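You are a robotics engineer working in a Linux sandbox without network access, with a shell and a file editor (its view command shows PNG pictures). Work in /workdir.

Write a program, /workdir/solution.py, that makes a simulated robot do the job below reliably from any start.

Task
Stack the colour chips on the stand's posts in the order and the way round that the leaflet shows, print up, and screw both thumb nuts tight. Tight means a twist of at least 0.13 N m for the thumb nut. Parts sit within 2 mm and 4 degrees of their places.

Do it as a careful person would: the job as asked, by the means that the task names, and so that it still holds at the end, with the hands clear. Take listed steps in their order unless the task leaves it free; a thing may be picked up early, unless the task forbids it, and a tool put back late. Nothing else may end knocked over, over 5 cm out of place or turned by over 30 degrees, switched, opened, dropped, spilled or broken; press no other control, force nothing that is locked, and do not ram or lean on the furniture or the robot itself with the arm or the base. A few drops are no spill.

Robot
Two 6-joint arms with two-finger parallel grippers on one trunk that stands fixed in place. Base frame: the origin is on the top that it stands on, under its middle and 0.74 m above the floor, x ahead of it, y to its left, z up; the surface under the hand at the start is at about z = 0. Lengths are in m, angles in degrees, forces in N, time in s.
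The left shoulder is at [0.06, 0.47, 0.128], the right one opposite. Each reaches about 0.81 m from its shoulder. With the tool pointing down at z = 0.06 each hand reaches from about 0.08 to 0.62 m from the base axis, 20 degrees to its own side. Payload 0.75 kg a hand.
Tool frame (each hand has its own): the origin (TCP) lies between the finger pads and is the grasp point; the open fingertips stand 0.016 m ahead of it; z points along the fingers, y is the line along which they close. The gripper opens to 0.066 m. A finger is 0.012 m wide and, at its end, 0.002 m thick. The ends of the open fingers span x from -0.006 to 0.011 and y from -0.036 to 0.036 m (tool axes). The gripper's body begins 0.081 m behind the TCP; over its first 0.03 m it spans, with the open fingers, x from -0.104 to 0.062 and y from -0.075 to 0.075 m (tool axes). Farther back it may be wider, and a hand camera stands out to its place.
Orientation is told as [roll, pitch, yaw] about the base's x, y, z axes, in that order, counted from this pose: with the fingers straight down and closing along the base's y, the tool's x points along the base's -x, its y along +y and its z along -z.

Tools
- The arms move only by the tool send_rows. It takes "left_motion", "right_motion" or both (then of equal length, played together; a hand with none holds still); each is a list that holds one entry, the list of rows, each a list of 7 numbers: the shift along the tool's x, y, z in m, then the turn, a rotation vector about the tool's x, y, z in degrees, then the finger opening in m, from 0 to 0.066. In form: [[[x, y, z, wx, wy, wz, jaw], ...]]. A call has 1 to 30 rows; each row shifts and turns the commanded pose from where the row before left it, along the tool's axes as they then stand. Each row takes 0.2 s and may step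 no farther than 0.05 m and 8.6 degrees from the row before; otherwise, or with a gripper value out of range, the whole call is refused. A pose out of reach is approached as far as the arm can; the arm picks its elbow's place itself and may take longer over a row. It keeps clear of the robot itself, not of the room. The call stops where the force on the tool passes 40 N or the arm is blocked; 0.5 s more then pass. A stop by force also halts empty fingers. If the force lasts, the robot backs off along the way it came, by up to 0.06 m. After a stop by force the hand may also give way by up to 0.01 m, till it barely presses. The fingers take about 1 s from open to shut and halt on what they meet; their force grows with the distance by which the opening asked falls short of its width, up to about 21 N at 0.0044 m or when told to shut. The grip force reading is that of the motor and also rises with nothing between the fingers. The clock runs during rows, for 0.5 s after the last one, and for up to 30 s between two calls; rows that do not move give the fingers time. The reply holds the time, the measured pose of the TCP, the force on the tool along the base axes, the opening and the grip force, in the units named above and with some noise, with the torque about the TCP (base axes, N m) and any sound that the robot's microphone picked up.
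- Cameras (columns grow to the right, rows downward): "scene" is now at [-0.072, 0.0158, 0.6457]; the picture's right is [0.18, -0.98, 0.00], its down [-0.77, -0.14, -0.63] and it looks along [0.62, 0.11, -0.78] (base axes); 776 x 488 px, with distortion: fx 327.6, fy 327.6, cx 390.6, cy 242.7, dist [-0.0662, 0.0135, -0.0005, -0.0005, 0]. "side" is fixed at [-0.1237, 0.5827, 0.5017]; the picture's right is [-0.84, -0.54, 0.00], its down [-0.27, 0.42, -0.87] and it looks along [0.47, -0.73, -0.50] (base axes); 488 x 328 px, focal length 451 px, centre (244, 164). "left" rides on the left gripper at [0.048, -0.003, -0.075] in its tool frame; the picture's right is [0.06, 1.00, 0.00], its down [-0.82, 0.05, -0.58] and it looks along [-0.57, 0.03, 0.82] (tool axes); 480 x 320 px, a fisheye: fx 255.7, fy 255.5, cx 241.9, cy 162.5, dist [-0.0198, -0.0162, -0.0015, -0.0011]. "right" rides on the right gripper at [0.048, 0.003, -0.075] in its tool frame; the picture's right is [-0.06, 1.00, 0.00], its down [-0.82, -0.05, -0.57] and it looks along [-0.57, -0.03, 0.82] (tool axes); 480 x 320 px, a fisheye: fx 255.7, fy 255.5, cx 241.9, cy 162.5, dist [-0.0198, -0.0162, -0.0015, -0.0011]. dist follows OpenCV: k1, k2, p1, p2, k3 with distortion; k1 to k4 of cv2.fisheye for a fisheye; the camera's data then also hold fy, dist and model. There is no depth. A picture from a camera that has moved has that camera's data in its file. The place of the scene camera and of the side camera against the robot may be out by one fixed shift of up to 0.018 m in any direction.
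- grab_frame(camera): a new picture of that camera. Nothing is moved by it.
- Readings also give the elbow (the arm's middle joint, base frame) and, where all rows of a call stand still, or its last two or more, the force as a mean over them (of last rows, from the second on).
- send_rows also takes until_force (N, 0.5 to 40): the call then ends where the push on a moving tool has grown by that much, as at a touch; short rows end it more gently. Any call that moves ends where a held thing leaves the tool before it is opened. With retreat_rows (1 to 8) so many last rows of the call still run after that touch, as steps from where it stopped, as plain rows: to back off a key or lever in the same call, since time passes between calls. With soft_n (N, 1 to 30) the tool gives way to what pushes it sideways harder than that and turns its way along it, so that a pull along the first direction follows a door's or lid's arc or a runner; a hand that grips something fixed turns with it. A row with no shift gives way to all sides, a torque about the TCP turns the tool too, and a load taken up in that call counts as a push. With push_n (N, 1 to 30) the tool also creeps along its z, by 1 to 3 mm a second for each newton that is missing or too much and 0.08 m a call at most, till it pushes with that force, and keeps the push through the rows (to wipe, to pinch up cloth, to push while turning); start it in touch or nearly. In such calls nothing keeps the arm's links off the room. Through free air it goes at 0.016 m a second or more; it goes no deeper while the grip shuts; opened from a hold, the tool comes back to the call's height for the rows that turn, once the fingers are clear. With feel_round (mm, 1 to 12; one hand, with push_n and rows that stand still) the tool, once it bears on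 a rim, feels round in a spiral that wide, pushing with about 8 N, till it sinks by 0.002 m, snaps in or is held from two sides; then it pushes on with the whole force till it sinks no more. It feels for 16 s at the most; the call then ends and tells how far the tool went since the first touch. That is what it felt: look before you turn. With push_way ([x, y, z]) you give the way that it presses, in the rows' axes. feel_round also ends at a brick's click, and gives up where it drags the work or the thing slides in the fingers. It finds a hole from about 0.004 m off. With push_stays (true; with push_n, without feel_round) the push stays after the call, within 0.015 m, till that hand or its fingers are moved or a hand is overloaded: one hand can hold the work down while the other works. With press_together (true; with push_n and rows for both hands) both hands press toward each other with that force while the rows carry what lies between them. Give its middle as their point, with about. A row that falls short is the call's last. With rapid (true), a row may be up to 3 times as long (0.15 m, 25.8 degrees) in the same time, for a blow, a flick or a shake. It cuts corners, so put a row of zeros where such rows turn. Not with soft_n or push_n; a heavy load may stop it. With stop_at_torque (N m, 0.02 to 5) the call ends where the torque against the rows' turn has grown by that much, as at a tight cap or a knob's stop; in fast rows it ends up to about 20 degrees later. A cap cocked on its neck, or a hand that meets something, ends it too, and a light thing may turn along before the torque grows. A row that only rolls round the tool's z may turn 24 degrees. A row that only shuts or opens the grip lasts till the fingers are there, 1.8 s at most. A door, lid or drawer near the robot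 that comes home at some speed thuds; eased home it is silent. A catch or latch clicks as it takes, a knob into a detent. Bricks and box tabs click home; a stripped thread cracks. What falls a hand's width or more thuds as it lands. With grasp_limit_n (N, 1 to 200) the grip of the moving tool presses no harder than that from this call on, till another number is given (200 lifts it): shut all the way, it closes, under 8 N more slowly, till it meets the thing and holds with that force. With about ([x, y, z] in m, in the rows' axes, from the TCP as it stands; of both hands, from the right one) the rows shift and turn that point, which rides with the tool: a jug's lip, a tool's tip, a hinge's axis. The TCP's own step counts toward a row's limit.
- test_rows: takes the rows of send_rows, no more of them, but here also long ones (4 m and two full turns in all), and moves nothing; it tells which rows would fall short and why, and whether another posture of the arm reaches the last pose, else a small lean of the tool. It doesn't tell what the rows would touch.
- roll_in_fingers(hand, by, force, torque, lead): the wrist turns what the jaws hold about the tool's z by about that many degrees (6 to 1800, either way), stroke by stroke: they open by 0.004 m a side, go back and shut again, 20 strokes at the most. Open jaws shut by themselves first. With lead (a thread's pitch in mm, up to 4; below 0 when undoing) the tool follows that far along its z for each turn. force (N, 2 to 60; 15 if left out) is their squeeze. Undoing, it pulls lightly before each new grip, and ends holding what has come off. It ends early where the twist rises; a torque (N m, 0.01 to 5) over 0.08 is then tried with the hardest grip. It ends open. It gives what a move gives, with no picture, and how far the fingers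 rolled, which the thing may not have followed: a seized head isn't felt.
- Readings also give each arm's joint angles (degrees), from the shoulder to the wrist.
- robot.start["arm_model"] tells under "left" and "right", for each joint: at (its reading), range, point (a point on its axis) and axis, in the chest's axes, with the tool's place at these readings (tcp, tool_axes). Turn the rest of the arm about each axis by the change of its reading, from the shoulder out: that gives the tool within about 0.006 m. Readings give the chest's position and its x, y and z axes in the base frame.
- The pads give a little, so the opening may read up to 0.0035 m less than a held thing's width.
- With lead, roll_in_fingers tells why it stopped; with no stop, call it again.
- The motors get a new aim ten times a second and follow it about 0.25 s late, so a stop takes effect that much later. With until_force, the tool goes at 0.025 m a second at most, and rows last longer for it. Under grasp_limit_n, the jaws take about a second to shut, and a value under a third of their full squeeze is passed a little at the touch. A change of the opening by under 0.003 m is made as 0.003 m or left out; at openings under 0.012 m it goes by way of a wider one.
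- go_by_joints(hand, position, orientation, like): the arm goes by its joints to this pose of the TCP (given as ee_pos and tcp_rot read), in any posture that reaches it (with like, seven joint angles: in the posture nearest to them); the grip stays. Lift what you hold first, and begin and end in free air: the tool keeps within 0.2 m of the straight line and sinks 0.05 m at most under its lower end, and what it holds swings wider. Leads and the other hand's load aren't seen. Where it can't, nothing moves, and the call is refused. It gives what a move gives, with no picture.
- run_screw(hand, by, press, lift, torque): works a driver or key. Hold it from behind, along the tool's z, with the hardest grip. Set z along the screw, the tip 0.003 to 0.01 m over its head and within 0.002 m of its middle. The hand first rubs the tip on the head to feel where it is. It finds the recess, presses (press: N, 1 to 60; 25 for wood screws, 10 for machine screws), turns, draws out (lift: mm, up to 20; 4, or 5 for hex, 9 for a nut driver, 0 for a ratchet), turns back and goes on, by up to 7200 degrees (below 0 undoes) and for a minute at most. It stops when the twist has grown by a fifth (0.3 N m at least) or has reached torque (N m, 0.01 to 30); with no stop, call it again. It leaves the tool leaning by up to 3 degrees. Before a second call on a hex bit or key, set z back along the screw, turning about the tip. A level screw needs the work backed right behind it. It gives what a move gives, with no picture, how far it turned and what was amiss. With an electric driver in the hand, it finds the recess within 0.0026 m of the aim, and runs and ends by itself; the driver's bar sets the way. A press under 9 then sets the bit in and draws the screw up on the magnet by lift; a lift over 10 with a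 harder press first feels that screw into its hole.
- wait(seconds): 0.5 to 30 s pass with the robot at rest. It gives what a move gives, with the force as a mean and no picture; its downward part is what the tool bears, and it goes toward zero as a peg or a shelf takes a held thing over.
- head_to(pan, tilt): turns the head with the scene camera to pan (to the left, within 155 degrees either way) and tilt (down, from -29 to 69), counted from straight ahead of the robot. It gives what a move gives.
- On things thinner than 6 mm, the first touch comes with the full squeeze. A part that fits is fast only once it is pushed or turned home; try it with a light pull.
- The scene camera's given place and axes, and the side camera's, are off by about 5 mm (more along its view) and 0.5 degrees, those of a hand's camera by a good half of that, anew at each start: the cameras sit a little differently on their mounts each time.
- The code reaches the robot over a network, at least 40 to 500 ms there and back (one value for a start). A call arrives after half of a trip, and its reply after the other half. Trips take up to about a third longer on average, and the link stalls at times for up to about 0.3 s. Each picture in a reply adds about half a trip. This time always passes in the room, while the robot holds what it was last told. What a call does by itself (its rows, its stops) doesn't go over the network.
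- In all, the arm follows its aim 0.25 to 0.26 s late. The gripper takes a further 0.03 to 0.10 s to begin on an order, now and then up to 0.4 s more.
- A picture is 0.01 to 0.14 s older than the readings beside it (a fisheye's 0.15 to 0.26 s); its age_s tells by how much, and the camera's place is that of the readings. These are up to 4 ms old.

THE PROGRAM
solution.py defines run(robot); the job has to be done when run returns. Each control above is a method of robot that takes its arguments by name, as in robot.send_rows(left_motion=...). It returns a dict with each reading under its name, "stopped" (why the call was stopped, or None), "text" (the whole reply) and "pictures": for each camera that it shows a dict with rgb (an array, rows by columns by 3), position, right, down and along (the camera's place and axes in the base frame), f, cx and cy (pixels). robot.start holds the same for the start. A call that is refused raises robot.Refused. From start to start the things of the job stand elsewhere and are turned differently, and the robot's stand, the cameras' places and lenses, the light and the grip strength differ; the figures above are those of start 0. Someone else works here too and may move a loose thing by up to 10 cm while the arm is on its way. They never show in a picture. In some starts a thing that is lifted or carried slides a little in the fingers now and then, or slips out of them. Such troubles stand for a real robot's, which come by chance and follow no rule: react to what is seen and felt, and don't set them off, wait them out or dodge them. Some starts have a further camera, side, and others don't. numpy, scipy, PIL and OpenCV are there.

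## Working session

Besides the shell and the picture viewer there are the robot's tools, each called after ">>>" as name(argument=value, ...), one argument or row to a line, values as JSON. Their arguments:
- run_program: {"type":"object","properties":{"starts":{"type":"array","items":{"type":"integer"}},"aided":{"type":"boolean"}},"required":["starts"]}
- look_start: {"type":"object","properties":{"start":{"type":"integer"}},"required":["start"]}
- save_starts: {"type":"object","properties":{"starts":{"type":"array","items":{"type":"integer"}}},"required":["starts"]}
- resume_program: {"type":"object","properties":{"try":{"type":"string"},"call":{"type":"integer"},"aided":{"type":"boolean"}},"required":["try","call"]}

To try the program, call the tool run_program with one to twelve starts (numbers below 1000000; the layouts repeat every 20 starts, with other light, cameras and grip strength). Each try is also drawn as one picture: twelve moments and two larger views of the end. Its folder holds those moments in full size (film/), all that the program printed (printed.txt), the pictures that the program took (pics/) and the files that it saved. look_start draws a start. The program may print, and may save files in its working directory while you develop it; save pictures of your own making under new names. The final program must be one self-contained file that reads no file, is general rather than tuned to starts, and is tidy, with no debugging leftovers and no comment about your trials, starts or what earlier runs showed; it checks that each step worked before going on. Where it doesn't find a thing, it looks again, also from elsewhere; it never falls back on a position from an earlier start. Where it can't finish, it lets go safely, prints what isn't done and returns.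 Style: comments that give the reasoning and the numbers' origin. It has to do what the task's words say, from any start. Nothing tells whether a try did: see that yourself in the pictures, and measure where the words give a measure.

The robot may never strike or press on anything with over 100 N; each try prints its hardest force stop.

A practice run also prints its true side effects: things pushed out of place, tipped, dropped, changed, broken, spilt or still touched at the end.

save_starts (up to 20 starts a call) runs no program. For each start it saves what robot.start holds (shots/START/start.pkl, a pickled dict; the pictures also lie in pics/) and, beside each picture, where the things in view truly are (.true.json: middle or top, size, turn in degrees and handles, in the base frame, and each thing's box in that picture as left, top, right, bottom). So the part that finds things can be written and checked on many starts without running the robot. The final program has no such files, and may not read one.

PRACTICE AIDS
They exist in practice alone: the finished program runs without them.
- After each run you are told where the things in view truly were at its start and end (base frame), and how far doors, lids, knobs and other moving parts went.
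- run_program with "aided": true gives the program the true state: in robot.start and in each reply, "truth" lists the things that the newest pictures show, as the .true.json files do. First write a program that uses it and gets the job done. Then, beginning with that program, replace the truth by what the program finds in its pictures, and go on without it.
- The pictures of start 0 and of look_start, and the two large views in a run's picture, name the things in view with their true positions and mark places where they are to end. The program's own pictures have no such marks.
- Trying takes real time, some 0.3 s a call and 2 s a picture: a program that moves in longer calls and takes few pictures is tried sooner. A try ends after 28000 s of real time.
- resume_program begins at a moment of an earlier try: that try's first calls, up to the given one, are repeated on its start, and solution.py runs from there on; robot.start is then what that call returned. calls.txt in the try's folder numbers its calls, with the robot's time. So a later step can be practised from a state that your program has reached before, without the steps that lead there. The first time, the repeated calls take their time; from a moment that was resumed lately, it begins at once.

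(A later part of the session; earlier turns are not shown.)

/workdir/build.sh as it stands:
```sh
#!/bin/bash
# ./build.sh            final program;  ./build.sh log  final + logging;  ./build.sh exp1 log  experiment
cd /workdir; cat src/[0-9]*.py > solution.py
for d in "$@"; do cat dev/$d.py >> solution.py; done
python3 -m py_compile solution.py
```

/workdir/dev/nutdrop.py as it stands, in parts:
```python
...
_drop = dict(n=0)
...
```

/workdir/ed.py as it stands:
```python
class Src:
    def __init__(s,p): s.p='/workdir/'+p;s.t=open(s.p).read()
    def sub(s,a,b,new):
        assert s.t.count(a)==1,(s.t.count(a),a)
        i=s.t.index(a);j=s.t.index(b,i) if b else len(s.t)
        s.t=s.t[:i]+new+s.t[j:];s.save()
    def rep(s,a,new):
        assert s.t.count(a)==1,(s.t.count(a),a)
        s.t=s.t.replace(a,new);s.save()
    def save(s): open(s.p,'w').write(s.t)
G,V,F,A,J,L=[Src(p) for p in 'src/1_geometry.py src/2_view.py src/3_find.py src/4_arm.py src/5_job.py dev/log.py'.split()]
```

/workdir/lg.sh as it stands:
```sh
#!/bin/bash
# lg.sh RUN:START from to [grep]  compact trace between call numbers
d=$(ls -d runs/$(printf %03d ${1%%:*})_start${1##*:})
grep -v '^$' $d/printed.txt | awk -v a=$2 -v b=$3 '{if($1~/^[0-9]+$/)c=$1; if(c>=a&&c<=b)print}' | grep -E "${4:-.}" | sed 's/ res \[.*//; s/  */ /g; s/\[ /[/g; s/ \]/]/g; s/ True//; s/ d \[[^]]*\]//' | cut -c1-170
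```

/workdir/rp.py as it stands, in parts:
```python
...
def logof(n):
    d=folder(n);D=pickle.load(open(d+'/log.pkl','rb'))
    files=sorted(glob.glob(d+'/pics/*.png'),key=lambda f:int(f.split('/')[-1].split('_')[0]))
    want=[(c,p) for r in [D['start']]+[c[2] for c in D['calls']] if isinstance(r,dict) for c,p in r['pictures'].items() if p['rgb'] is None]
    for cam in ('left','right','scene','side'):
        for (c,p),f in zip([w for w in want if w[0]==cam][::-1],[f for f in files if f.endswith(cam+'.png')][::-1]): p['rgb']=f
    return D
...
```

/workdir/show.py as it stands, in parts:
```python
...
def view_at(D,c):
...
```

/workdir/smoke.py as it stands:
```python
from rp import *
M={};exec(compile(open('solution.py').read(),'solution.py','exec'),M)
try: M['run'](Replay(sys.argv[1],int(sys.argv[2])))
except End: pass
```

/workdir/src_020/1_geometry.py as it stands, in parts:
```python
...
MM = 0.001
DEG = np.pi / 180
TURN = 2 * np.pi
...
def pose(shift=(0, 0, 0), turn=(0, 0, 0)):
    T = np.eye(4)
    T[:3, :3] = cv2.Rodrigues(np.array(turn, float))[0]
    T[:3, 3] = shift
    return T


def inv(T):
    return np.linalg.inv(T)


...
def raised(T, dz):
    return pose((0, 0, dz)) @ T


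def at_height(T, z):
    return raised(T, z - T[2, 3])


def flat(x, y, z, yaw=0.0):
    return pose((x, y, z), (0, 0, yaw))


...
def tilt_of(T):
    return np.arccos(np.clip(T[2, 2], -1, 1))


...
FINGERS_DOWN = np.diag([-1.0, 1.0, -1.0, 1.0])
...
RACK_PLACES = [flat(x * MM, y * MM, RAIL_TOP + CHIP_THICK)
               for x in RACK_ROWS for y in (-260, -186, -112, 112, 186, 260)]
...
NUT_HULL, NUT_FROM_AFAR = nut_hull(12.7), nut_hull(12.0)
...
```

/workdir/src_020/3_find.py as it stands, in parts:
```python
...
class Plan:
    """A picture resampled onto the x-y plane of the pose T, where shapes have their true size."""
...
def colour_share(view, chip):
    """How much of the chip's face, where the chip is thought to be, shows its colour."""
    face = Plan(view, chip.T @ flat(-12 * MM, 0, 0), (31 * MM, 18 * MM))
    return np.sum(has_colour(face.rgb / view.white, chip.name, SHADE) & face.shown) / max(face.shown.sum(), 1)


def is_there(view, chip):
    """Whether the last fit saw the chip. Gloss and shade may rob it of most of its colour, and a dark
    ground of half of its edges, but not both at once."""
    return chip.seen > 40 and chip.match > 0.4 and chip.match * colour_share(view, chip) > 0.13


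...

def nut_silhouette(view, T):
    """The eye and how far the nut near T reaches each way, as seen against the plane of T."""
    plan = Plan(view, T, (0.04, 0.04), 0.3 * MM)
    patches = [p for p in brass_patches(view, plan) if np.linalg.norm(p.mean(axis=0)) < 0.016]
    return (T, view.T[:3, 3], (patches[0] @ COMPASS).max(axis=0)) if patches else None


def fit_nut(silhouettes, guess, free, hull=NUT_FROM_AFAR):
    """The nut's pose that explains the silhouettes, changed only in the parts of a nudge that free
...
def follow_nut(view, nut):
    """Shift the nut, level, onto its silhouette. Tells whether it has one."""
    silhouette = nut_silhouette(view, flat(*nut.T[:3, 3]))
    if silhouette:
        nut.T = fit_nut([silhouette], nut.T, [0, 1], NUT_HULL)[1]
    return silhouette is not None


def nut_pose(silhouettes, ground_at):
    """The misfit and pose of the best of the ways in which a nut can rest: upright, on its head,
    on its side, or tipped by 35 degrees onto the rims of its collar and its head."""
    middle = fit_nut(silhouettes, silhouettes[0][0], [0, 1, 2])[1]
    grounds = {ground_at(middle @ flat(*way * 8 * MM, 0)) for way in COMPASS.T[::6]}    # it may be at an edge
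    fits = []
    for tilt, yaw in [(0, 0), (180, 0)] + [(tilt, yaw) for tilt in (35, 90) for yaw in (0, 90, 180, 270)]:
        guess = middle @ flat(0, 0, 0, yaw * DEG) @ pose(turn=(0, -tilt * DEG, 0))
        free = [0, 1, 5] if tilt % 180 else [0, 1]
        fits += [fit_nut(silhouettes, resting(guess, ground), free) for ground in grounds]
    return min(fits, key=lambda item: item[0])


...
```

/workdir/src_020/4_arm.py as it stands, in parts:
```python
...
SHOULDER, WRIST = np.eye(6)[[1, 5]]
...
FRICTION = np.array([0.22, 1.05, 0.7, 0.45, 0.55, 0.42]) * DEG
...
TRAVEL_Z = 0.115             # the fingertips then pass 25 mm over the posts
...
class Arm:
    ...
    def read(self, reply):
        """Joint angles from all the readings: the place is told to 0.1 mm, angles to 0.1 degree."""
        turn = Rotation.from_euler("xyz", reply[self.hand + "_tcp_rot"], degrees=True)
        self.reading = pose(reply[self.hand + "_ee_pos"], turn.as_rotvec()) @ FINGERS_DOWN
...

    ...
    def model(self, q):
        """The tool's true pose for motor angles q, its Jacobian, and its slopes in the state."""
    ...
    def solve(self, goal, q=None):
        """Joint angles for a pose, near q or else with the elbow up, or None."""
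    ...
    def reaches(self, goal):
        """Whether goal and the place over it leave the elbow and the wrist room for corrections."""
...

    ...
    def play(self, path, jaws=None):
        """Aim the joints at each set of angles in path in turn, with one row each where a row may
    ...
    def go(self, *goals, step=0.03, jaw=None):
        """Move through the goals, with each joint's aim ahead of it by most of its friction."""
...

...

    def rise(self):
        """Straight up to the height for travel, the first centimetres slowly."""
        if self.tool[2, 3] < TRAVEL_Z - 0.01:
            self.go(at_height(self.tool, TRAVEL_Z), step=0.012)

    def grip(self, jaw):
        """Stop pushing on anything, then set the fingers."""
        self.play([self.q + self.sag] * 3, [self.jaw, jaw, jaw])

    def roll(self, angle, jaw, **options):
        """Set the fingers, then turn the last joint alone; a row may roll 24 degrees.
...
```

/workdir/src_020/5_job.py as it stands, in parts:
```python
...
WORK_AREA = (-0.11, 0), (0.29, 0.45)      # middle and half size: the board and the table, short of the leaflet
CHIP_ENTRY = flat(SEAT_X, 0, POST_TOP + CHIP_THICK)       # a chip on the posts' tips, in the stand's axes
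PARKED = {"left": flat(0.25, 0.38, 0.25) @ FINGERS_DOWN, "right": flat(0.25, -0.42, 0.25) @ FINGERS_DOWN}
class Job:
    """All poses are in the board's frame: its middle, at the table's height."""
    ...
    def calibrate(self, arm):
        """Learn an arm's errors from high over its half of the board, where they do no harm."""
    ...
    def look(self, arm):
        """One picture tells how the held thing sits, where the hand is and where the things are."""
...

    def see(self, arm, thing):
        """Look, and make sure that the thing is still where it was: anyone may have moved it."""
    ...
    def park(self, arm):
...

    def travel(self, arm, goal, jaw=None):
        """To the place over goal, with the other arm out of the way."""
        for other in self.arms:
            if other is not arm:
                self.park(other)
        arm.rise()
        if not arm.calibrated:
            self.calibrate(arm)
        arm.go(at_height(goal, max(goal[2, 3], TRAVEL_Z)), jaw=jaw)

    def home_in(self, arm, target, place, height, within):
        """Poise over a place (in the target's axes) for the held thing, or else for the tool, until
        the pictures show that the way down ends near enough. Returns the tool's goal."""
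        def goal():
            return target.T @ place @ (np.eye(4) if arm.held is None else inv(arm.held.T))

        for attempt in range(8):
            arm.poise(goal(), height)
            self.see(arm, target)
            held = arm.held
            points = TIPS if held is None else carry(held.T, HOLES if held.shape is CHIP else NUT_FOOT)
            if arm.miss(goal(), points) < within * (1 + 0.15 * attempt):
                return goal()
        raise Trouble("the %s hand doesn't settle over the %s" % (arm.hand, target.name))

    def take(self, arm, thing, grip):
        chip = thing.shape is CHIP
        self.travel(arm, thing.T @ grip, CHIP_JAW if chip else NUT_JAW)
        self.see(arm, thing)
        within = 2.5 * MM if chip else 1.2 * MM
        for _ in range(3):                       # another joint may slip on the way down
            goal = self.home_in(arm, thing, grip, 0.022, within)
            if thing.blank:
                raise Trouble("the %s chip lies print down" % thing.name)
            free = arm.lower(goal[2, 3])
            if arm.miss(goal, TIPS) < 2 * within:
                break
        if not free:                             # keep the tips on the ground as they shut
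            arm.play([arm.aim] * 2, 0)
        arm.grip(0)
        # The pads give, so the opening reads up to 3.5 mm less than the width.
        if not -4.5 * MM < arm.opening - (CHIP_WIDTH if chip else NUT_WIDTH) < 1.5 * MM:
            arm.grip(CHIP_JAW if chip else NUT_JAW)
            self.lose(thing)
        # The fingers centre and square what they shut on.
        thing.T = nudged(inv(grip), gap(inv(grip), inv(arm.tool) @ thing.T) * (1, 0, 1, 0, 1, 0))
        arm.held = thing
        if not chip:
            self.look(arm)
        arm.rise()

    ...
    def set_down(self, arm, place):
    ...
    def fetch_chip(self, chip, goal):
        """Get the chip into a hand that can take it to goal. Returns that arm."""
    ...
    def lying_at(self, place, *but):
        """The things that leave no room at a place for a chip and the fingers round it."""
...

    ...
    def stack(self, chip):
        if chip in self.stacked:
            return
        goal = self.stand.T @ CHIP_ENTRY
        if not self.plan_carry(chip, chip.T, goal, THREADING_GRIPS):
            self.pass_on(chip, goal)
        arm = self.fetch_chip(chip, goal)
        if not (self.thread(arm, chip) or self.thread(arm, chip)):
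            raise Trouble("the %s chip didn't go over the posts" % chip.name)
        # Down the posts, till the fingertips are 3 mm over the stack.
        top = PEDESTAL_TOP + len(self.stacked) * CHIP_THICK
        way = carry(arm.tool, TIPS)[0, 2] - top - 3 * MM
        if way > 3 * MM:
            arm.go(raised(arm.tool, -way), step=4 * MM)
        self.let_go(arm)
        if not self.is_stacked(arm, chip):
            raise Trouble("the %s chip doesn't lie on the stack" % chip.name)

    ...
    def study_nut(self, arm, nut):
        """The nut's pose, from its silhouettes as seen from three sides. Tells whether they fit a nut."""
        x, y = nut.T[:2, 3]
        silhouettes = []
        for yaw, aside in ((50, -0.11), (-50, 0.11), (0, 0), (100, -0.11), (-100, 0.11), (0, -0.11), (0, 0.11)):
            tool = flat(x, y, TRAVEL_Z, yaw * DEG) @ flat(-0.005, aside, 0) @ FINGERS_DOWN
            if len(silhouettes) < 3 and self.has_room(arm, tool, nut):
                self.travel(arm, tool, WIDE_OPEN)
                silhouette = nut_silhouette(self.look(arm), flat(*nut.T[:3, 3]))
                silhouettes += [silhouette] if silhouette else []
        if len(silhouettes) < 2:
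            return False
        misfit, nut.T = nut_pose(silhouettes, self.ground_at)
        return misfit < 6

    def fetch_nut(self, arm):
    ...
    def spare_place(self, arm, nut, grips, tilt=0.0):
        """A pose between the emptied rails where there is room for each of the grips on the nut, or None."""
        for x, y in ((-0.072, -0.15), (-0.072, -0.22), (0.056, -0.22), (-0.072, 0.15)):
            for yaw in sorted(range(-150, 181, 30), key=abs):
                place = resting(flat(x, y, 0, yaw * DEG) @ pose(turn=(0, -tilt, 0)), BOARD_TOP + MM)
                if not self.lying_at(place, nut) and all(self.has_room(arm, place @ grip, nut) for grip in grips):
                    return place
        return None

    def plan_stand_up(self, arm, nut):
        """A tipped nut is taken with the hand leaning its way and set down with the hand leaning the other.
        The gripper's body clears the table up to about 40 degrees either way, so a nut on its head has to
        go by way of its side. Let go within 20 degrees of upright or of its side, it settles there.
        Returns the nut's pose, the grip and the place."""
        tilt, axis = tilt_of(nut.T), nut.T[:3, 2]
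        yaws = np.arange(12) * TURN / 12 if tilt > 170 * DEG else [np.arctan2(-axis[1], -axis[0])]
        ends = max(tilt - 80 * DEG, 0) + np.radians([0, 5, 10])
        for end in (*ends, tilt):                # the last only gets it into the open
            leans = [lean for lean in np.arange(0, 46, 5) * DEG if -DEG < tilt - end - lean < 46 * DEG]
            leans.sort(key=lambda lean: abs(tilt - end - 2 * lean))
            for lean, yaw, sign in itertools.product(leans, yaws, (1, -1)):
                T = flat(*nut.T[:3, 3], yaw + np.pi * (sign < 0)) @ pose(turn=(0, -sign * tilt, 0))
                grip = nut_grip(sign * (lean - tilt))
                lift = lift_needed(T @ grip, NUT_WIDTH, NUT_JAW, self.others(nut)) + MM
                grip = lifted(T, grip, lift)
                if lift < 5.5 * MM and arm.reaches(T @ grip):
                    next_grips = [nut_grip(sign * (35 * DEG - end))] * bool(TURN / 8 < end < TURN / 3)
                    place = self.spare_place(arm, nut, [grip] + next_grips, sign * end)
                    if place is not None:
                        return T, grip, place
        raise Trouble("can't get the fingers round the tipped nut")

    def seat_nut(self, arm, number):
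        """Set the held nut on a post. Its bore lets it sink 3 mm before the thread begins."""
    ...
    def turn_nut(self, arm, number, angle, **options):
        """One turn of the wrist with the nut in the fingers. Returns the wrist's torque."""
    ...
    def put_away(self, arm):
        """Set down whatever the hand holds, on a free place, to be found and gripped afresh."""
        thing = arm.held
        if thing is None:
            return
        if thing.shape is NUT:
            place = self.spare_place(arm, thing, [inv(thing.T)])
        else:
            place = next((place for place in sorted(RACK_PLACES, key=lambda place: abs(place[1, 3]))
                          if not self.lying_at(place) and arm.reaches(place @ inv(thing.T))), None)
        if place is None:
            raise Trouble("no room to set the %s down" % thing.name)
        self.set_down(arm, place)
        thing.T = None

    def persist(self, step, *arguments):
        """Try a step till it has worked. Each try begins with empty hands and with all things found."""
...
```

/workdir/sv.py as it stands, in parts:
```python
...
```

View /workdir/v/s.png

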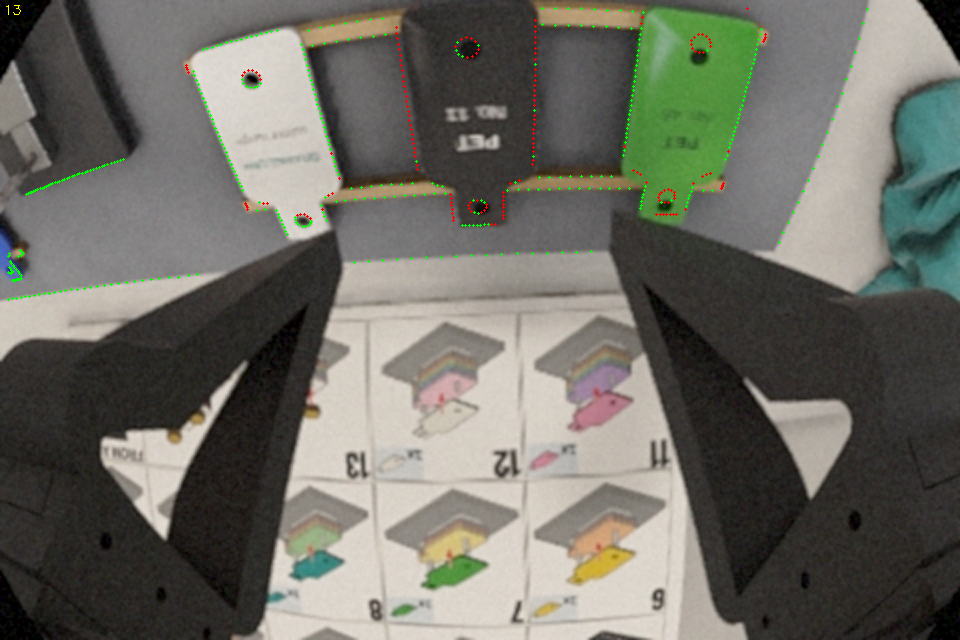

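```bash
cd /workdir; cat > t48.py <<'E'
from show import *
for d in sorted(glob.glob('runs/01[67]_*')+glob.glob('runs/020_*')):
    run='%d:%s'%(int(d[5:8]),d.split('start')[1]);D=logof(run);lines=open(d+'/printed.txt').read().split('\n');o=[];on=False;h=[]
    for i,l in enumerate(lines):
        if 'TAKE' in l: on='black' in l
        if ' grip ' in l: on=False
        if 'STACK brown' in l: break
        if on and 'look' in l and 'CALIBRATE' not in ''.join(lines[i-4:i]):
            v,th,held=view_at(D,int(l.split()[0]));b=[t for t in th if t.name=='black'][0]
            o.append('%.2f/%.2f'%(b.match,colour_share(v,b)))
        if 'CHECK_STAND' in lines[i-1] and 'held' in l: h.append(l.split()[-1])
    print(run,*o,'| held',*h)
E
python3 t48.py
```

```text
16:301 0.65/0.69 0.53/0.81 0.71/0.82 0.63/0.91 | held 0.78 0.83
16:322 0.79/0.70 0.69/0.81 0.75/0.67 0.77/0.78 0.90/0.53 0.72/0.84 0.81/0.58 0.75/0.82 0.83/0.53 0.83/0.76 0.87/0.58 0.73/0.80 0.78/0.63 0.76/0.84 0.78/0.52 0.78/0.77 0.85/0.53 0.73/0.88 | held 0.18 0.24 0.18 0.18 0.26 0.25 0.14 0.24
16:343 0.79/0.73 0.77/0.79 0.78/0.82 0.67/0.91 | held 0.77
16:364 0.82/0.70 0.75/0.77 0.84/0.86 0.62/0.93 | held 0.83
16:385 0.68/0.50 0.46/0.67 0.50/0.82 0.55/0.90 | held 0.78
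16:406 0.49/0.56 0.48/0.69 0.52/0.84 0.52/0.90 | held 0.81
16:427 0.82/0.86 0.75/0.91 | held 0.91
16:448 0.82/0.73 0.76/0.79 0.83/0.88 0.71/0.94 | held 0.88
16:469 0.69/0.60 0.67/0.73 0.66/0.83 0.62/0.92 | held 0.75 0.76
16:490 0.72/0.69 0.75/0.75 0.60/0.69 0.69/0.89 | held 0.82
16:513 0.65/0.75 0.70/0.81 0.85/0.86 0.72/0.93 | held 0.77
16:536 0.69/0.69 0.67/0.75 0.66/0.77 0.79/0.83 0.76/0.92 | held 0.84
17:600 0.74/0.73 0.80/0.77 0.78/0.86 0.73/0.93 | held 0.80
17:622 0.81/0.76 0.80/0.82 0.75/0.72 0.72/0.86 | held 0.81
17:643 0.65/0.72 0.60/0.80 0.81/0.83 0.68/0.92 | held 0.84
17:664 0.83/0.70 0.79/0.78 0.86/0.85 0.63/0.93 | held 0.79
17:685 0.80/0.88 0.56/0.87 0.59/0.76 0.58/0.88 | held 0.84
17:711 0.76/0.85 0.59/0.93 0.62/0.92 0.62/0.81 0.59/0.88 | held 0.79Traceback (most recent call last):
  File "/workdir/t48.py", line 9, in <module>
    v,th,held=view_at(D,int(l.split()[0]));b=[t for t in th if t.name=='black'][0]
                                             ~~~~~~~~~~~~~~~~~~~~~~~~~~~~~~~~~~^^^
IndexError: list index out of range
```

```bash
cd /workdir; sed -i "s/glob.glob('runs\/01\[67\]_\*')/glob.glob('runs\/017_start7[3-9]*')+glob.glob('runs\/017_start8*')/; s/if ' grip ' in l: on=False/if ' grip ' in l or 'Trying' in l: on=False/" t48.py; python3 t48.py
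```

```text
17:732 0.83/0.85 0.57/0.92 0.59/0.92 0.48/0.76 0.32/0.84 0.77/0.79 0.77/0.92 | held 0.82
17:754 0.51/0.45 0.44/0.67 0.46/0.80 0.46/0.87 | held 0.70
17:775 0.38/0.53 0.72/0.53 0.60/0.65 0.65/0.66 0.75/0.76 0.65/0.90 | held 0.86
17:797 0.75/0.73 0.75/0.78 0.67/0.83 0.54/0.91 | held 0.71
17:818 0.69/0.72 0.66/0.80 0.74/0.88 0.61/0.93 | held 0.83
17:839 0.84/0.87 0.75/0.92 0.76/0.84 0.61/0.89 | held 0.88
20:1004 0.77/0.87 0.70/0.90 | held 0.94
20:1015 0.39/0.88 0.60/0.62 0.54/0.71 0.51/0.81 0.53/0.89 | held 0.79
20:1038 0.77/0.61 0.76/0.76 0.81/0.86 0.67/0.93 | held 0.90
20:1050 0.66/0.73 0.66/0.81 0.61/0.84 0.73/0.92 | held 0.87
20:1073 0.82/0.67 0.89/0.80 0.79/0.83 0.61/0.92 | held 0.85
20:901 0.76/0.68 0.72/0.77 0.77/0.86 0.73/0.94 | held 0.80
20:923 0.77/0.71 0.77/0.79 0.78/0.86 0.69/0.93 | held 0.85 0.81
20:945 0.58/0.57 0.66/0.68 0.71/0.83 0.80/0.90 | held 0.81
20:967 0.69/0.87 0.53/0.93 | held 0.86
20:989 0.82/0.64 0.76/0.75 0.71/0.84 0.72/0.89 | held 0.90
```

```bash
cd /workdir; cat > e.py <<'E'
from ed import *
F.rep('''    """Whether the last fit saw the chip. Gloss and shade may rob it of most of its colour, and a dark
    ground of half of its edges, but not both at once."""
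    return chip.seen > 40 and chip.match > 0.4 and''','''    """Whether the last fit saw the chip. Gloss may rob it of most of its colour, and its own shadow
    of two thirds of its edges, but not both at once."""
    return chip.seen > 40 and chip.match > 0.25 and''')
A.sub("    def rise(self):","    def grip(self, jaw):",'''    def rise(self):
        """Up to the height for travel: straight, or by the shoulder alone where that is out of reach."""
        tool, J, _ = self.model(self.q)
        way = TRAVEL_Z - tool[2, 3]
        if way > 0.01 and self.solve(raised(tool, way)) is not None:
            self.go(raised(tool, way), step=0.012)
        elif way > 0.01:
            self.play(np.linspace(self.q, self.q + SHOULDER * (way / J[2, 1] - FRICTION), 8) + self.sag)

''')
J.sub("    def travel(self, arm, goal, jaw=None):","    def home_in",'''    def get_ready(self, arm):
        """Have the arm raised and calibrated, with the other one out of its way."""
        for other in self.arms:
            if other is not arm:
                self.park(other)
        arm.rise()
        if not arm.calibrated:
            self.calibrate(arm)

    def travel(self, arm, goal, jaw=None):
        """To the place over goal."""
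        self.get_ready(arm)
        arm.go(at_height(goal, max(goal[2, 3], TRAVEL_Z)), jaw=jaw)

''')
J.rep('''            return
        goal = self.stand.T @ CHIP_ENTRY
''','''            return
        for arm in self.arms:                    # until then, an arm's reach is uncertain by 15 mm
            if not arm.calibrated:
                self.get_ready(arm)
        goal = self.stand.T @ CHIP_ENTRY
''')
J.rep('''        self.see(arm, thing)
        within = 2.5''','''        if tilt_of(arm.tool @ FINGERS_DOWN) < 25 * DEG:
            self.see(arm, thing)
        else:                                    # what lies straight below may be out of the picture
            self.look(arm)
        within = 2.5''')
J.rep("        for x, y in ((-0.072, -0.15), (-0.072, -0.22), (0.056, -0.22), (-0.072, 0.15)):\n","        for x, y in BETWEEN_RAILS:\n")
J.rep("CHIP_ENTRY = flat(","BETWEEN_RAILS = [(-0.072, -0.15), (-0.072, -0.22), (0.056, -0.22), (-0.072, 0.15)]\nCHIP_ENTRY = flat(")
J.rep('''            for lean, yaw, sign in itertools.product(leans, yaws, (1, -1)):
''','''            signs = (1, -1) if tilt < TURN / 8 else (-1, 1)      # with -1, the camera is on the hand's upper side
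            for sign, lean, yaw in itertools.product(signs, leans, yaws):
''')
J.rep('''            place = self.spare_place(arm, thing, [inv(thing.T)])
        else:
            place = next((place for place in sorted(RACK_PLACES, key=lambda place: abs(place[1, 3]))
                          if not self.lying_at(place) and arm.reaches(place @ inv(thing.T))), None)
''','''            places = (self.spare_place(arm, thing, [inv(thing.T)], tilt * DEG) for tilt in (0, 90, -90, 180))
        else:
            places = (place for place in sorted(RACK_PLACES, key=lambda place: abs(place[1, 3]))
                      if not self.lying_at(place) and arm.reaches(place @ inv(thing.T)))
        place = next((place for place in places if place is not None), None)
''')
E
python3 e.py
cat > t49.py <<'E'
from show import *
def facing(view,T):
    way=view.T[:3,3]-T[:3,3]
    return pose(T[:3,3],Rotation.align_vectors([way],[[0,0,1]])[0].as_rotvec())
A=[];B=[]
for d in sorted(glob.glob('runs/017_*'))[:7]:
    run='%d:%s'%(int(d[5:8]),d.split('start')[1]);D=logof(run);lines=open(d+'/printed.txt').read().split('\n');on=False
    for i,l in enumerate(lines):
        if 'TAKE' in l: on='nut' in l
        if 'FASTEN' in l: on=False
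        if on and ' look ' in l:
            v,th,held=view_at(D,int(l.split()[0]));tool=v.T@inv(v.mount)
            n=held or min((t for t in th if t.name=='nut'),key=lambda t:np.linalg.norm(t.T[:2,3]-tool[:2,3]))
            if held: n.T=inv(tool)@n.T;v.T=v.mount
            r=[]
            for P in (flat(*n.T[:3,3]),facing(v,n.T)):
                s=nut_silhouette(v,P);r.append(s and fit_nut([s],n.T,[0,1],NUT_HULL))
            if not(r[0] and r[1]): print(run,l.split()[0],bool(r[0]),bool(r[1]));continue
            dd=(r[1][1]-r[0][1])[:3,3]/MM
            (A if held else B).append(np.r_[dd if held else tool[:3,:3].T@dd,r[0][0],r[1][0]])
for X in (A,B): X=np.array(X);print(len(X),X.mean(0),X.std(0),abs(X).max(0))
E
python3 t49.py 2>&1 | grep -v Warn | tail
```

```text
17:600 466 False False
17:664 497 False False
17:664 509 False False
17:664 541 False False
17:664 571 False False
17:664 603 False False
17:664 637 False False
99 [-0.07  0.    0.    0.91  0.82] [0.2  0.04 0.   0.89 0.73] [1.12 0.21 0.   6.48 4.82]
223 [ 0.17 -0.01 -0.05  1.22  0.95] [0.93 0.15 0.24 2.5  1.61] [ 7.32  1.38  2.   15.85  8.93]
```

```bash
cd /workdir; cat > e.py <<'E'
from ed import *
F.sub("def nut_silhouette(view, T):","    plan = Plan(view, T, (0.04, 0.04), 0.3 * MM)",'''def nut_silhouette(view, middle):
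    """A plane through the point middle, the eye, and how far the nut there reaches each way as seen against
    that plane. The plane is level, unless the eye is so low that it would draw the nut out too long."""
    T, sight = flat(*middle), view.T[:3, 3] - middle
    if abs(sight[2]) < np.sin(40 * DEG) * np.linalg.norm(sight):
        T = pose(middle, np.cross((0, 0, 1), sight) / np.linalg.norm(sight))
''')
F.rep("silhouette = nut_silhouette(view, flat(*nut.T[:3, 3]))","silhouette = nut_silhouette(view, nut.T[:3, 3])")
F.rep("fit_nut(silhouettes, silhouettes[0][0], [0, 1, 2])","fit_nut(silhouettes, flat(*silhouettes[0][0][:3, 3]), [0, 1, 2])")
J.rep("nut_silhouette(self.look(arm), flat(*nut.T[:3, 3]))","nut_silhouette(self.look(arm), nut.T[:3, 3])")
E
python3 e.py; cat > dev/nutsonly.py <<'E'

# practice only (after nutdrop): clear one place, then drop and seat nuts
BETWEEN_RAILS = [(-0.072, -0.186)]
def _do(job):
    job.persist(job.survey)
    place = RACK_PLACES[7]
    job.persist(lambda: job.set_down(job.fetch_chip(job.chips['purple'], place), place))
    def seat(n):
        arm = job.arms[0]
        job.fetch_nut(arm); job.seat_nut(arm, n); job.turn_nut(arm, n, 90 * DEG)
    for n in (0, 1):
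        _drop['n'] = 1
        job.persist(seat, n)
Job.do = _do
E
./build.sh nutdrop nutsonly log; python3 smoke.py 19:2 11 2>&1 | grep -v '^$' | tail -4 | cut -c1-150; python3 t42.py | tail -27 | head -9
```

```text
   6    20   mount 0.8660714285714286 [ 0.95 -1.32 -1.76]
   7    20     look r True 0.96 d [12.3 -3.2  0.6] tool [ -58.  -182.3  182.6    1.7    2.8   -5.9] stand [-13.1   0.6  -0. ] 1.00
   9    24     look r True 0.96 d [ 0.1  1.1 -0.2] tool [ -50.3 -219.8  141.     0.9   -0.8   50.1] stand [-13.2   0.5  -0. ] 1.00
  11    29     look r True 0.95 d [ 0.4 -1.3  0.1] tool [ -49.1 -150.5  140.3   -0.2   -0.3  -39.9] stand [-13.1   0.4  -0. ] 1.00
18:2 -0.19 0.03 180 0 [(40, 40, 100), (40, 40, 10)] 0s
18:2 -0.19 0.03 90 0 [(35, 45, 10)] 0s
18:2 -0.19 0.03 90 90 [(45, 35, 10)] 0s
18:2 -0.19 0.03 90 180 [(40, 40, 10)] 0s
18:2 -0.19 0.03 90 270 [(40, 40, 10)] 0s
18:2 -0.19 0.03 35 0 [(15, 20, 0)] 0s
18:2 -0.19 0.03 35 90 [(15, 20, 0)] 0s
18:2 -0.19 0.03 35 180 [(15, 20, 0)] 0s
18:2 -0.19 0.03 35 270 [(15, 20, 0)] 0s
```

>>> run_program(
  starts=[901,945,967,989,1050,1073],
)

```text
start 901: the program ran to its end; ended at 400 s after 200 calls; force stops 0; side effects: none; picture: runs/021_start901/film.png
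truly, at the start (base frame, m): black chip middle [0.408, 0.131, 0.018], turned -90.0 degrees; brown chip middle [0.28, -0.167, 0.018], turned -90.0 degrees; red chip middle [0.408, -0.315, 0.018], turned -90.0 degrees; orange chip middle [0.28, 0.057, 0.018], turned -90.0 degrees; yellow chip middle [0.28, -0.315, 0.018], turned -90.0 degrees; green chip middle [0.408, 0.205, 0.018], turned -90.0 degrees; teal chip middle [0.28, 0.131, 0.018], turned -90.0 degrees; blue chip middle [0.408, -0.167, 0.018], turned -90.0 degrees; purple chip middle [0.28, -0.241, 0.018], turned -90.0 degrees; pink chip middle [0.28, 0.205, 0.018], turned -90.0 degrees; cover chip middle [0.408, 0.057, 0.018], turned -90.0 degrees; thumb nut middle [0.097, -0.093, 0.007], turned -140.0 degrees; thumb nut middle [0.141, -0.163, 0.007], turned -13.0 degrees; chip stand middle [0.332, -0.055, 0.041], turned -90.0 degrees; kit board middle [0.345, -0.055, 0.008], turned -90.0 degrees; teal t-shirt middle [0.447, 0.468, 0.044], its own corners (two of the hem, then the upper outer ends) [[0.353, 0.46, 0.004], [0.457, 0.487, 0.002], [0.366, 0.339, 0.012], [0.378, 0.528, 0.001]], the middle of its top edge [0.557, 0.436, 0.004], 12% lying open
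truly, at the end (base frame, m): black chip middle [0.408, 0.131, 0.018], turned -90.0 degrees; brown chip middle [0.28, -0.167, 0.018], turned -90.0 degrees; red chip middle [0.408, -0.315, 0.018], turned -90.0 degrees; orange chip middle [0.28, 0.057, 0.018], turned -90.0 degrees; yellow chip middle [0.28, -0.315, 0.018], turned -90.0 degrees; green chip middle [0.408, 0.205, 0.018], turned -90.0 degrees; teal chip middle [0.28, 0.131, 0.018], turned -90.0 degrees; blue chip middle [0.408, -0.167, 0.018], turned -90.0 degrees; purple chip middle [0.408, -0.239, 0.018], turned -90.0 degrees; pink chip middle [0.28, 0.205, 0.018], turned -90.0 degrees; cover chip middle [0.408, 0.057, 0.018], turned -90.0 degrees; thumb nut middle [0.305, -0.055, 0.078], turned -74.0 degrees; thumb nut middle [0.373, -0.055, 0.078], turned -105.0 degrees; teal t-shirt middle [0.447, 0.468, 0.044], its own corners (two of the hem, then the upper outer ends) [[0.353, 0.46, 0.004], [0.457, 0.487, 0.002], [0.366, 0.339, 0.012], [0.378, 0.528, 0.001]], the middle of its top edge [0.557, 0.436, 0.004], 12% lying open; chip stand middle [0.332, -0.055, 0.041], turned -90.0 degrees

start 945: the program ran to its end; ended at 469 s after 223 calls; force stops 0; side effects: none; picture: runs/021_start945/film.png
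truly, at the start (base frame, m): black chip middle [0.408, 0.031, 0.018], turned -90.0 degrees; brown chip middle [0.28, -0.267, 0.018], turned -90.0 degrees; red chip middle [0.408, -0.415, 0.018], turned -90.0 degrees; orange chip middle [0.28, -0.043, 0.018], turned -90.0 degrees; yellow chip middle [0.28, -0.415, 0.018], turned -90.0 degrees; green chip middle [0.408, 0.105, 0.018], turned -90.0 degrees; teal chip middle [0.28, 0.031, 0.018], turned -90.0 degrees; blue chip middle [0.408, -0.267, 0.018], turned -90.0 degrees; purple chip middle [0.28, -0.341, 0.018], turned -90.0 degrees; pink chip middle [0.28, 0.105, 0.018], turned -90.0 degrees; cover chip middle [0.408, -0.043, 0.018], turned -90.0 degrees; thumb nut middle [0.107, -0.272, 0.007], turned -32.0 degrees; thumb nut middle [0.133, -0.106, 0.007], turned 28.0 degrees; chip stand middle [0.332, -0.155, 0.041], turned -90.0 degrees; kit board middle [0.345, -0.155, 0.008], turned -90.0 degrees; colour chip leaflet middle [0.611, -0.148, 0.133], turned -91.0 degrees
truly, at the end (base frame, m): black chip middle [0.408, 0.031, 0.018], turned -90.0 degrees; brown chip middle [0.28, -0.267, 0.018], turned -90.0 degrees; red chip middle [0.408, -0.415, 0.018], turned -90.0 degrees; orange chip middle [0.28, -0.043, 0.018], turned -90.0 degrees; yellow chip middle [0.28, -0.415, 0.018], turned -90.0 degrees; green chip middle [0.408, 0.105, 0.018], turned -90.0 degrees; teal chip middle [0.28, 0.031, 0.018], turned -90.0 degrees; blue chip middle [0.408, -0.267, 0.018], turned -90.0 degrees; purple chip middle [0.409, -0.339, 0.018], turned -90.0 degrees; pink chip middle [0.28, 0.105, 0.018], turned -90.0 degrees; cover chip middle [0.408, -0.043, 0.018], turned -90.0 degrees; thumb nut middle [0.305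, -0.155, 0.078], turned -133.0 degrees; thumb nut middle [0.373, -0.155, 0.078], turned 15.0 degrees; teal t-shirt middle [0.447, 0.368, 0.044], its own corners (two of the hem, then the upper outer ends) [[0.353, 0.359, 0.004], [0.457, 0.387, 0.002], [0.366, 0.239, 0.012], [0.378, 0.427, 0.001]], the middle of its top edge [0.557, 0.335, 0.004], 12% lying open; chip stand middle [0.332, -0.155, 0.041], turned -90.0 degrees; kit board middle [0.345, -0.155, 0.008], turned -90.0 degrees

start 967: the program ran to its end; ended at 474 s after 228 calls; force stops 0; side effects: none; picture: runs/021_start967/film.png
truly, at the start (base frame, m): black chip middle [0.358, 0.131, 0.018], turned -90.0 degrees; brown chip middle [0.23, -0.167, 0.018], turned -90.0 degrees; red chip middle [0.358, -0.315, 0.018], turned -90.0 degrees; orange chip middle [0.23, 0.057, 0.018], turned -90.0 degrees; yellow chip middle [0.23, -0.315, 0.018], turned -90.0 degrees; green chip middle [0.358, 0.205, 0.018], turned -90.0 degrees; teal chip middle [0.23, 0.131, 0.018], turned -90.0 degrees; blue chip middle [0.358, -0.167, 0.018], turned -90.0 degrees; purple chip middle [0.23, -0.241, 0.018], turned -90.0 degrees; pink chip middle [0.23, 0.205, 0.018], turned -90.0 degrees; cover chip middle [0.358, 0.057, 0.018], turned -90.0 degrees; thumb nut middle [0.083, -0.089, 0.007], turned -55.0 degrees; thumb nut middle [0.129, -0.261, 0.007], turned -28.0 degrees; chip stand middle [0.282, -0.055, 0.041], turned -90.0 degrees; kit board middle [0.295, -0.055, 0.008], turned -90.0 degrees; colour chip leaflet middle [0.561, -0.085, 0.133], turned -91.0 degrees
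truly, at the end (base frame, m): black chip middle [0.358, 0.131, 0.018], turned -90.0 degrees; brown chip middle [0.23, -0.167, 0.018], turned -90.0 degrees; red chip middle [0.358, -0.315, 0.018], turned -90.0 degrees; orange chip middle [0.23, 0.057, 0.018], turned -90.0 degrees; yellow chip middle [0.23, -0.315, 0.018], turned -90.0 degrees; green chip middle [0.358, 0.205, 0.018], turned -90.0 degrees; teal chip middle [0.23, 0.131, 0.018], turned -90.0 degrees; blue chip middle [0.358, -0.167, 0.018], turned -90.0 degrees; purple chip middle [0.358, -0.238, 0.018], turned -90.0 degrees; pink chip middle [0.23, 0.205, 0.018], turned -90.0 degrees; cover chip middle [0.358, 0.057, 0.018], turned -90.0 degrees; thumb nut middle [0.255, -0.055, 0.078], turned -113.0 degrees; thumb nut middle [0.323, -0.055, 0.078], turned 75.0 degrees; teal t-shirt middle [0.397, 0.468, 0.044], its own corners (two of the hem, then the upper outer ends) [[0.303, 0.459, 0.004], [0.407, 0.487, 0.002], [0.316, 0.339, 0.012], [0.328, 0.527, 0.001]], the middle of its top edge [0.507, 0.435, 0.004], 12% lying open; chip stand middle [0.282, -0.055, 0.041], turned -90.0 degrees; kit board middle [0.295, -0.055, 0.008], turned -90.0 degrees

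start 989: the program ran to its end; ended at 538 s after 273 calls; force stops 0; side effects: none; picture: runs/021_start989/film.png
truly, at the start (base frame, m): black chip middle [0.408, 0.131, 0.018], turned -90.0 degrees; brown chip middle [0.28, -0.167, 0.018], turned -90.0 degrees; red chip middle [0.408, -0.315, 0.018], turned -90.0 degrees; orange chip middle [0.28, 0.057, 0.018], turned -90.0 degrees; yellow chip middle [0.28, -0.315, 0.018], turned -90.0 degrees; green chip middle [0.408, 0.205, 0.018], turned -90.0 degrees; teal chip middle [0.28, 0.131, 0.018], turned -90.0 degrees; blue chip middle [0.408, -0.167, 0.018], turned -90.0 degrees; purple chip middle [0.28, -0.241, 0.018], turned -90.0 degrees; pink chip middle [0.28, 0.205, 0.018], turned -90.0 degrees; cover chip middle [0.408, 0.057, 0.018], turned -90.0 degrees; thumb nut middle [0.142, -0.005, 0.007], turned 116.0 degrees; thumb nut middle [0.152, -0.158, 0.007], turned -43.0 degrees; chip stand middle [0.332, -0.055, 0.041], turned -90.0 degrees; kit board middle [0.345, -0.055, 0.008], turned -90.0 degrees; colour chip leaflet middle [0.609, -0.078, 0.133], turned -93.0 degrees
truly, at the end (base frame, m): black chip middle [0.408, 0.131, 0.018], turned -90.0 degrees; brown chip middle [0.28, -0.167, 0.018], turned -90.0 degrees; red chip middle [0.408, -0.315, 0.018], turned -90.0 degrees; orange chip middle [0.28, 0.057, 0.018], turned -90.0 degrees; yellow chip middle [0.28, -0.315, 0.018], turned -90.0 degrees; green chip middle [0.408, 0.205, 0.018], turned -90.0 degrees; teal chip middle [0.28, 0.131, 0.018], turned -90.0 degrees; blue chip middle [0.408, -0.167, 0.018], turned -90.0 degrees; purple chip middle [0.407, -0.239, 0.018], turned -90.0 degrees; pink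 chip middle [0.28, 0.205, 0.018], turned -90.0 degrees; cover chip middle [0.408, 0.057, 0.018], turned -90.0 degrees; thumb nut middle [0.373, -0.055, 0.078], turned 75.0 degrees; thumb nut middle [0.305, -0.055, 0.078], turned 165.0 degrees; teal t-shirt middle [0.447, 0.468, 0.044], its own corners (two of the hem, then the upper outer ends) [[0.353, 0.459, 0.004], [0.457, 0.487, 0.002], [0.366, 0.339, 0.012], [0.378, 0.527, 0.001]], the middle of its top edge [0.557, 0.435, 0.004], 12% lying open; chip stand middle [0.332, -0.055, 0.041], turned -90.0 degrees

start 1050: the program ran to its end; ended at 667 s after 299 calls; force stops 0; side effects: none; picture: runs/021_start1050/film.png
truly, at the start (base frame, m): black chip middle [0.408, 0.081, 0.018], turned -90.0 degrees; brown chip middle [0.28, -0.217, 0.018], turned -90.0 degrees; red chip middle [0.408, -0.365, 0.018], turned -90.0 degrees; orange chip middle [0.28, 0.007, 0.018], turned -90.0 degrees; yellow chip middle [0.28, -0.365, 0.018], turned -90.0 degrees; green chip middle [0.408, 0.155, 0.018], turned -90.0 degrees; teal chip middle [0.28, 0.081, 0.018], turned -90.0 degrees; blue chip middle [0.408, -0.217, 0.018], turned -90.0 degrees; purple chip middle [0.28, -0.291, 0.018], turned -90.0 degrees; pink chip middle [0.28, 0.155, 0.018], turned -90.0 degrees; cover chip middle [0.408, 0.007, 0.018], turned -90.0 degrees; thumb nut middle [0.152, -0.073, 0.007], turned -115.0 degrees; thumb nut middle [0.127, -0.173, 0.007], turned 63.0 degrees; chip stand middle [0.332, -0.105, 0.041], turned -90.0 degrees; kit board middle [0.345, -0.105, 0.008], turned -90.0 degrees; teal t-shirt middle [0.447, 0.418, 0.044], its own corners (two of the hem, then the upper outer ends) [[0.353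, 0.409, 0.004], [0.457, 0.437, 0.002], [0.366, 0.289, 0.012], [0.378, 0.477, 0.001]], the middle of its top edge [0.557, 0.385, 0.004], 12% lying open
truly, at the end (base frame, m): black chip middle [0.408, 0.081, 0.018], turned -90.0 degrees; brown chip middle [0.28, -0.217, 0.018], turned -90.0 degrees; red chip middle [0.408, -0.365, 0.018], turned -90.0 degrees; orange chip middle [0.28, 0.007, 0.018], turned -90.0 degrees; yellow chip middle [0.28, -0.365, 0.018], turned -90.0 degrees; green chip middle [0.408, 0.155, 0.018], turned -90.0 degrees; teal chip middle [0.28, 0.081, 0.018], turned -90.0 degrees; blue chip middle [0.408, -0.217, 0.018], turned -90.0 degrees; purple chip middle [0.407, -0.288, 0.018], turned -90.0 degrees; pink chip middle [0.28, 0.155, 0.018], turned -90.0 degrees; cover chip middle [0.408, 0.007, 0.018], turned -90.0 degrees; thumb nut middle [0.373, -0.105, 0.078], turned 166.0 degrees; thumb nut middle [0.305, -0.105, 0.078], turned 27.0 degrees; teal t-shirt middle [0.447, 0.418, 0.044], its own corners (two of the hem, then the upper outer ends) [[0.353, 0.409, 0.004], [0.457, 0.437, 0.002], [0.366, 0.289, 0.012], [0.378, 0.477, 0.001]], the middle of its top edge [0.557, 0.385, 0.004], 12% lying open; chip stand middle [0.332, -0.105, 0.041], turned -90.0 degrees; kit board middle [0.345, -0.105, 0.008], turned -90.0 degrees

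start 1073: the program ran to its end; ended at 272 s after 147 calls; force stops 0; side effects: none; picture: runs/021_start1073/film.png
truly, at the start (base frame, m): black chip middle [0.408, 0.131, 0.018], turned -90.0 degrees; brown chip middle [0.28, -0.167, 0.018], turned -90.0 degrees; red chip middle [0.408, -0.315, 0.018], turned -90.0 degrees; orange chip middle [0.28, 0.057, 0.018], turned -90.0 degrees; yellow chip middle [0.28, -0.315, 0.018], turned -90.0 degrees; green chip middle [0.408, 0.205, 0.018], turned -90.0 degrees; teal chip middle [0.28, 0.131, 0.018], turned -90.0 degrees; blue chip middle [0.408, -0.167, 0.018], turned -90.0 degrees; purple chip middle [0.28, -0.241, 0.018], turned -90.0 degrees; pink chip middle [0.28, 0.205, 0.018], turned -90.0 degrees; cover chip middle [0.408, 0.057, 0.018], turned -90.0 degrees; thumb nut middle [0.139, -0.067, 0.007], turned -119.0 degrees; thumb nut middle [0.158, -0.148, 0.007], turned 148.0 degrees; chip stand middle [0.332, -0.055, 0.041], turned -90.0 degrees; kit board middle [0.345, -0.055, 0.008], turned -90.0 degrees; colour chip leaflet middle [0.611, -0.01, 0.133], turned -90.0 degrees
truly, at the end (base frame, m): black chip middle [0.408, 0.131, 0.018], turned -90.0 degrees; brown chip middle [0.28, -0.167, 0.018], turned -90.0 degrees; red chip middle [0.408, -0.315, 0.018], turned -90.0 degrees; orange chip middle [0.28, 0.057, 0.018], turned -90.0 degrees; yellow chip middle [0.28, -0.315, 0.018], turned -90.0 degrees; green chip middle [0.408, 0.205, 0.018], turned -90.0 degrees; teal chip middle [0.28, 0.131, 0.018], turned -90.0 degrees; blue chip middle [0.408, -0.167, 0.018], turned -90.0 degrees; purple chip middle [0.407, -0.239, 0.018], turned -90.0 degrees; pink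 chip middle [0.28, 0.205, 0.018], turned -90.0 degrees; cover chip middle [0.408, 0.057, 0.018], turned -90.0 degrees; thumb nut middle [0.373, -0.055, 0.078], turned 156.0 degrees; thumb nut middle [0.305, -0.055, 0.078], turned 62.0 degrees; teal t-shirt middle [0.447, 0.468, 0.044], its own corners (two of the hem, then the upper outer ends) [[0.353, 0.46, 0.004], [0.457, 0.487, 0.002], [0.366, 0.339, 0.012], [0.378, 0.528, 0.001]], the middle of its top edge [0.557, 0.436, 0.004], 12% lying open; chip stand middle [0.332, -0.055, 0.041], turned -90.0 degrees
```

```bash
cd /workdir; for s in 901 945 967 989 1050 1073; do echo == $s; ./lg.sh 21:$s 25 400 'Trying|Giving|While|^ *[0-9]+ +[0-9]+ +nut |lower False|DROP' | grep -v simulated | cut -c1-100; done
```

```text
== 901
 34 75 nut [-247.6 -37.3 7. 0. 0. 0.] []
Trying again: the nut is no longer where it was
 48 104 nut [-232.9 20.2 7. 0. 0. 0.] []
 56 117 DROP nut [-232.7 20.6 60.5 -0.3 -0. -0.]
 69 139 nut [-229.5 72.1 7. -0. -180. -0.] []
 91 190 nut [-74.4 -190.3 20.7 126.6 -1.5 126.6] []
 116 246 nut [-70.2 -185.6 15. 0. 0. 0.] []
 134 280 lower False 3.0 F [-1.4, -2.1, 15.6]
 148 303 nut [-204.3 -107.7 7. 0. 0. 0.] []
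 158 323 DROP nut [-204. -109.2 61.1 0.2 -0.2 0.3]
 171 343 nut [-203.6 -108.2 7. 0. 0. 0.] []
== 945
 34 73 nut [-237.6 -116.7 7. 0. 0. 0.] []
 48 103 DROP nut [-239.6 -118.6 62.9 -0.4 -0.2 -0.2]
 61 125 nut [-239.7 -119.2 7. 0. 0. 0.] []
 83 171 lower False 1.5 F [-4.4, -6.5, 10.1]
 97 194 nut [-211.8 49. 7. 0. 0. 0.] []
 109 218 DROP nut [-211.5 47.8 60.7 -0.2 0. 0.2]
 122 240 nut [-215. 96.2 7. -0. -180. -0.] []
Trying again: the nut is no longer where it was
 136 278 nut [-258.1 171.4 7. -0. -180. -0.] []
 165 347 nut [-74.9 -186.8 20.7 127.1 -0.3 127.1] []
 194 412 nut [-69.7 -186.1 15. 0. 0. 0.] []
 217 458 lower False 1.7 F [-6.8, -8.2, 11.7]
== 967
 34 71 nut [-165.8 -205.6 7. 0. 0. 0.] []
 42 85 DROP nut [-164.7 -207.4 62.4 0.6 -0.5 -0.2]
 55 104 nut [-156.3 -161.8 7. -0. -180. -0.] []
Trying again: the nut is no longer where it was
 71 144 nut [-211.5 -34. 7. 0. 0. 0.] []
 92 187 lower False 1.6 F [-2.7, -5.7, 9.5]
 106 209 nut [-168.8 -79.8 7. -0. -180. -0.] []
Trying again: the nut is no longer where it was
 128 261 nut [-169.1 -79.9 7. -0. -180. -0.] []
 137 284 DROP nut [-169.4 -80.5 62.7 179.9 -0.6 0.1]
 151 309 nut [-170. -80.1 7. -0. -180. -0.] []
 177 372 nut [-76.9 -189.6 20.7 126.9 -0.9 126.9] []
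 204 432 nut [-71.1 -186.5 15. 0. 0. 0.] []
 222 464 lower False 2.2 F [-3.9, -5.4, 9.9]
== 989
 34 69 nut [-193.4 -102.8 7. 0. 0. 0.] []
 46 93 DROP nut [-193.3 -105.2 61.9 -0.3 -0.3 -0.3]
 59 112 nut [-180.5 -142.4 7. -0. -180. -0.] []
 87 180 nut [-75.2 -180.5 20.7 -127.2 -0.1 -127.2] []
 116 243 nut [-70.1 -188.4 15. 0. 0. 0.] []
 133 271 lower False 2.4 F [-4.9, -7.6, 15.3]
 147 294 nut [-202.7 50.8 7. 0. 0. 0.] []
 161 322 DROP nut [-202.6 50.6 59.7 -0.5 0.1 -0.]
 174 343 nut [-210.7 100.6 7. -0. -180. -0.] []
 198 397 nut [-74.6 -185.5 20.7 127. -0.6 127.] []
Trying again: the right hand: stopped in row 5 (right hand): the held thing left the tool; the comma
 223 441 nut [-75.4 -185.1 20.7 127.1 -0.5 127.1] []
 248 494 nut [-72.2 -187.1 15. 0. 0. 0.] []
 267 528 lower False 1.7 F [-7.0, -8.8, 9.7]
== 1050
 42 98 nut [92.1 -225. 12. 0. 0. 0.] []
 42 98 nut [91.9 223. 12. 0. 0. 0.] []
 56 130 nut [23.1 -225.9 12. 0. 0. 0.] []
 62 142 nut [-218. -68.1 7. 0. 0. 0.] []
 76 174 DROP nut [-217.3 -69.7 60.6 -0.3 0. -0.1]
 97 216 nut [92.2 -224.7 12. 0. 0. 0.] []
 97 216 nut [91.9 223.3 12. 0. 0. 0.] []
 103 228 nut [-227.1 -115.1 7. -0. -180. -0.] []
 134 313 nut [-76.9 -184.7 20.7 -127.1 -0.3 -127.1] []
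 161 379 nut [-72. -186.2 15. 0. 0. 0.] []
 181 422 lower False 2.0 F [-2.7, -4.1, 11.3]
 203 467 nut [92.1 -225.3 12. 0. 0. 0.] []
 203 467 nut [91.6 223.5 12. 0. 0. 0.] []
 217 498 nut [23.3 -226.4 12. 0. 0. 0.] []
 223 510 nut [-192.6 32.2 7. 0. 0. 0.] []
 233 532 DROP nut [-192.1 32.2 66.5 -0.2 -0.1 0.2]
 254 574 nut [92.3 -224.7 12. 0. 0. 0.] []
 254 574 nut [91.8 223.5 12. 0. 0. 0.] []
 268 605 nut [23.2 -225.9 12. 0. 0. 0.] []
 274 617 nut [-192. 32. 7. 0. 0. 0.] []
 293 656 lower False 1.8 F [-1.2, -2.2, 10.4]
== 1073
 34 70 nut [-187.6 -93. 7. 0. 0. 0.] []
 46 94 DROP nut [-187.9 -93.5 61.5 -0.1 -0.1 0.2]
 59 114 nut [-188.1 -91.9 7. 0. 0. 0.] []
 86 166 lower False 1.7 F [-3.4, -5.8, 11.3]
 100 189 nut [-205.6 -12.4 7. 0. 0. 0.] []
 110 207 DROP nut [-205.6 -14.1 60.6 -0.3 -0.1 0.1]
 123 227 nut [-205.2 -13.5 7. 0. 0. 0.] []
```

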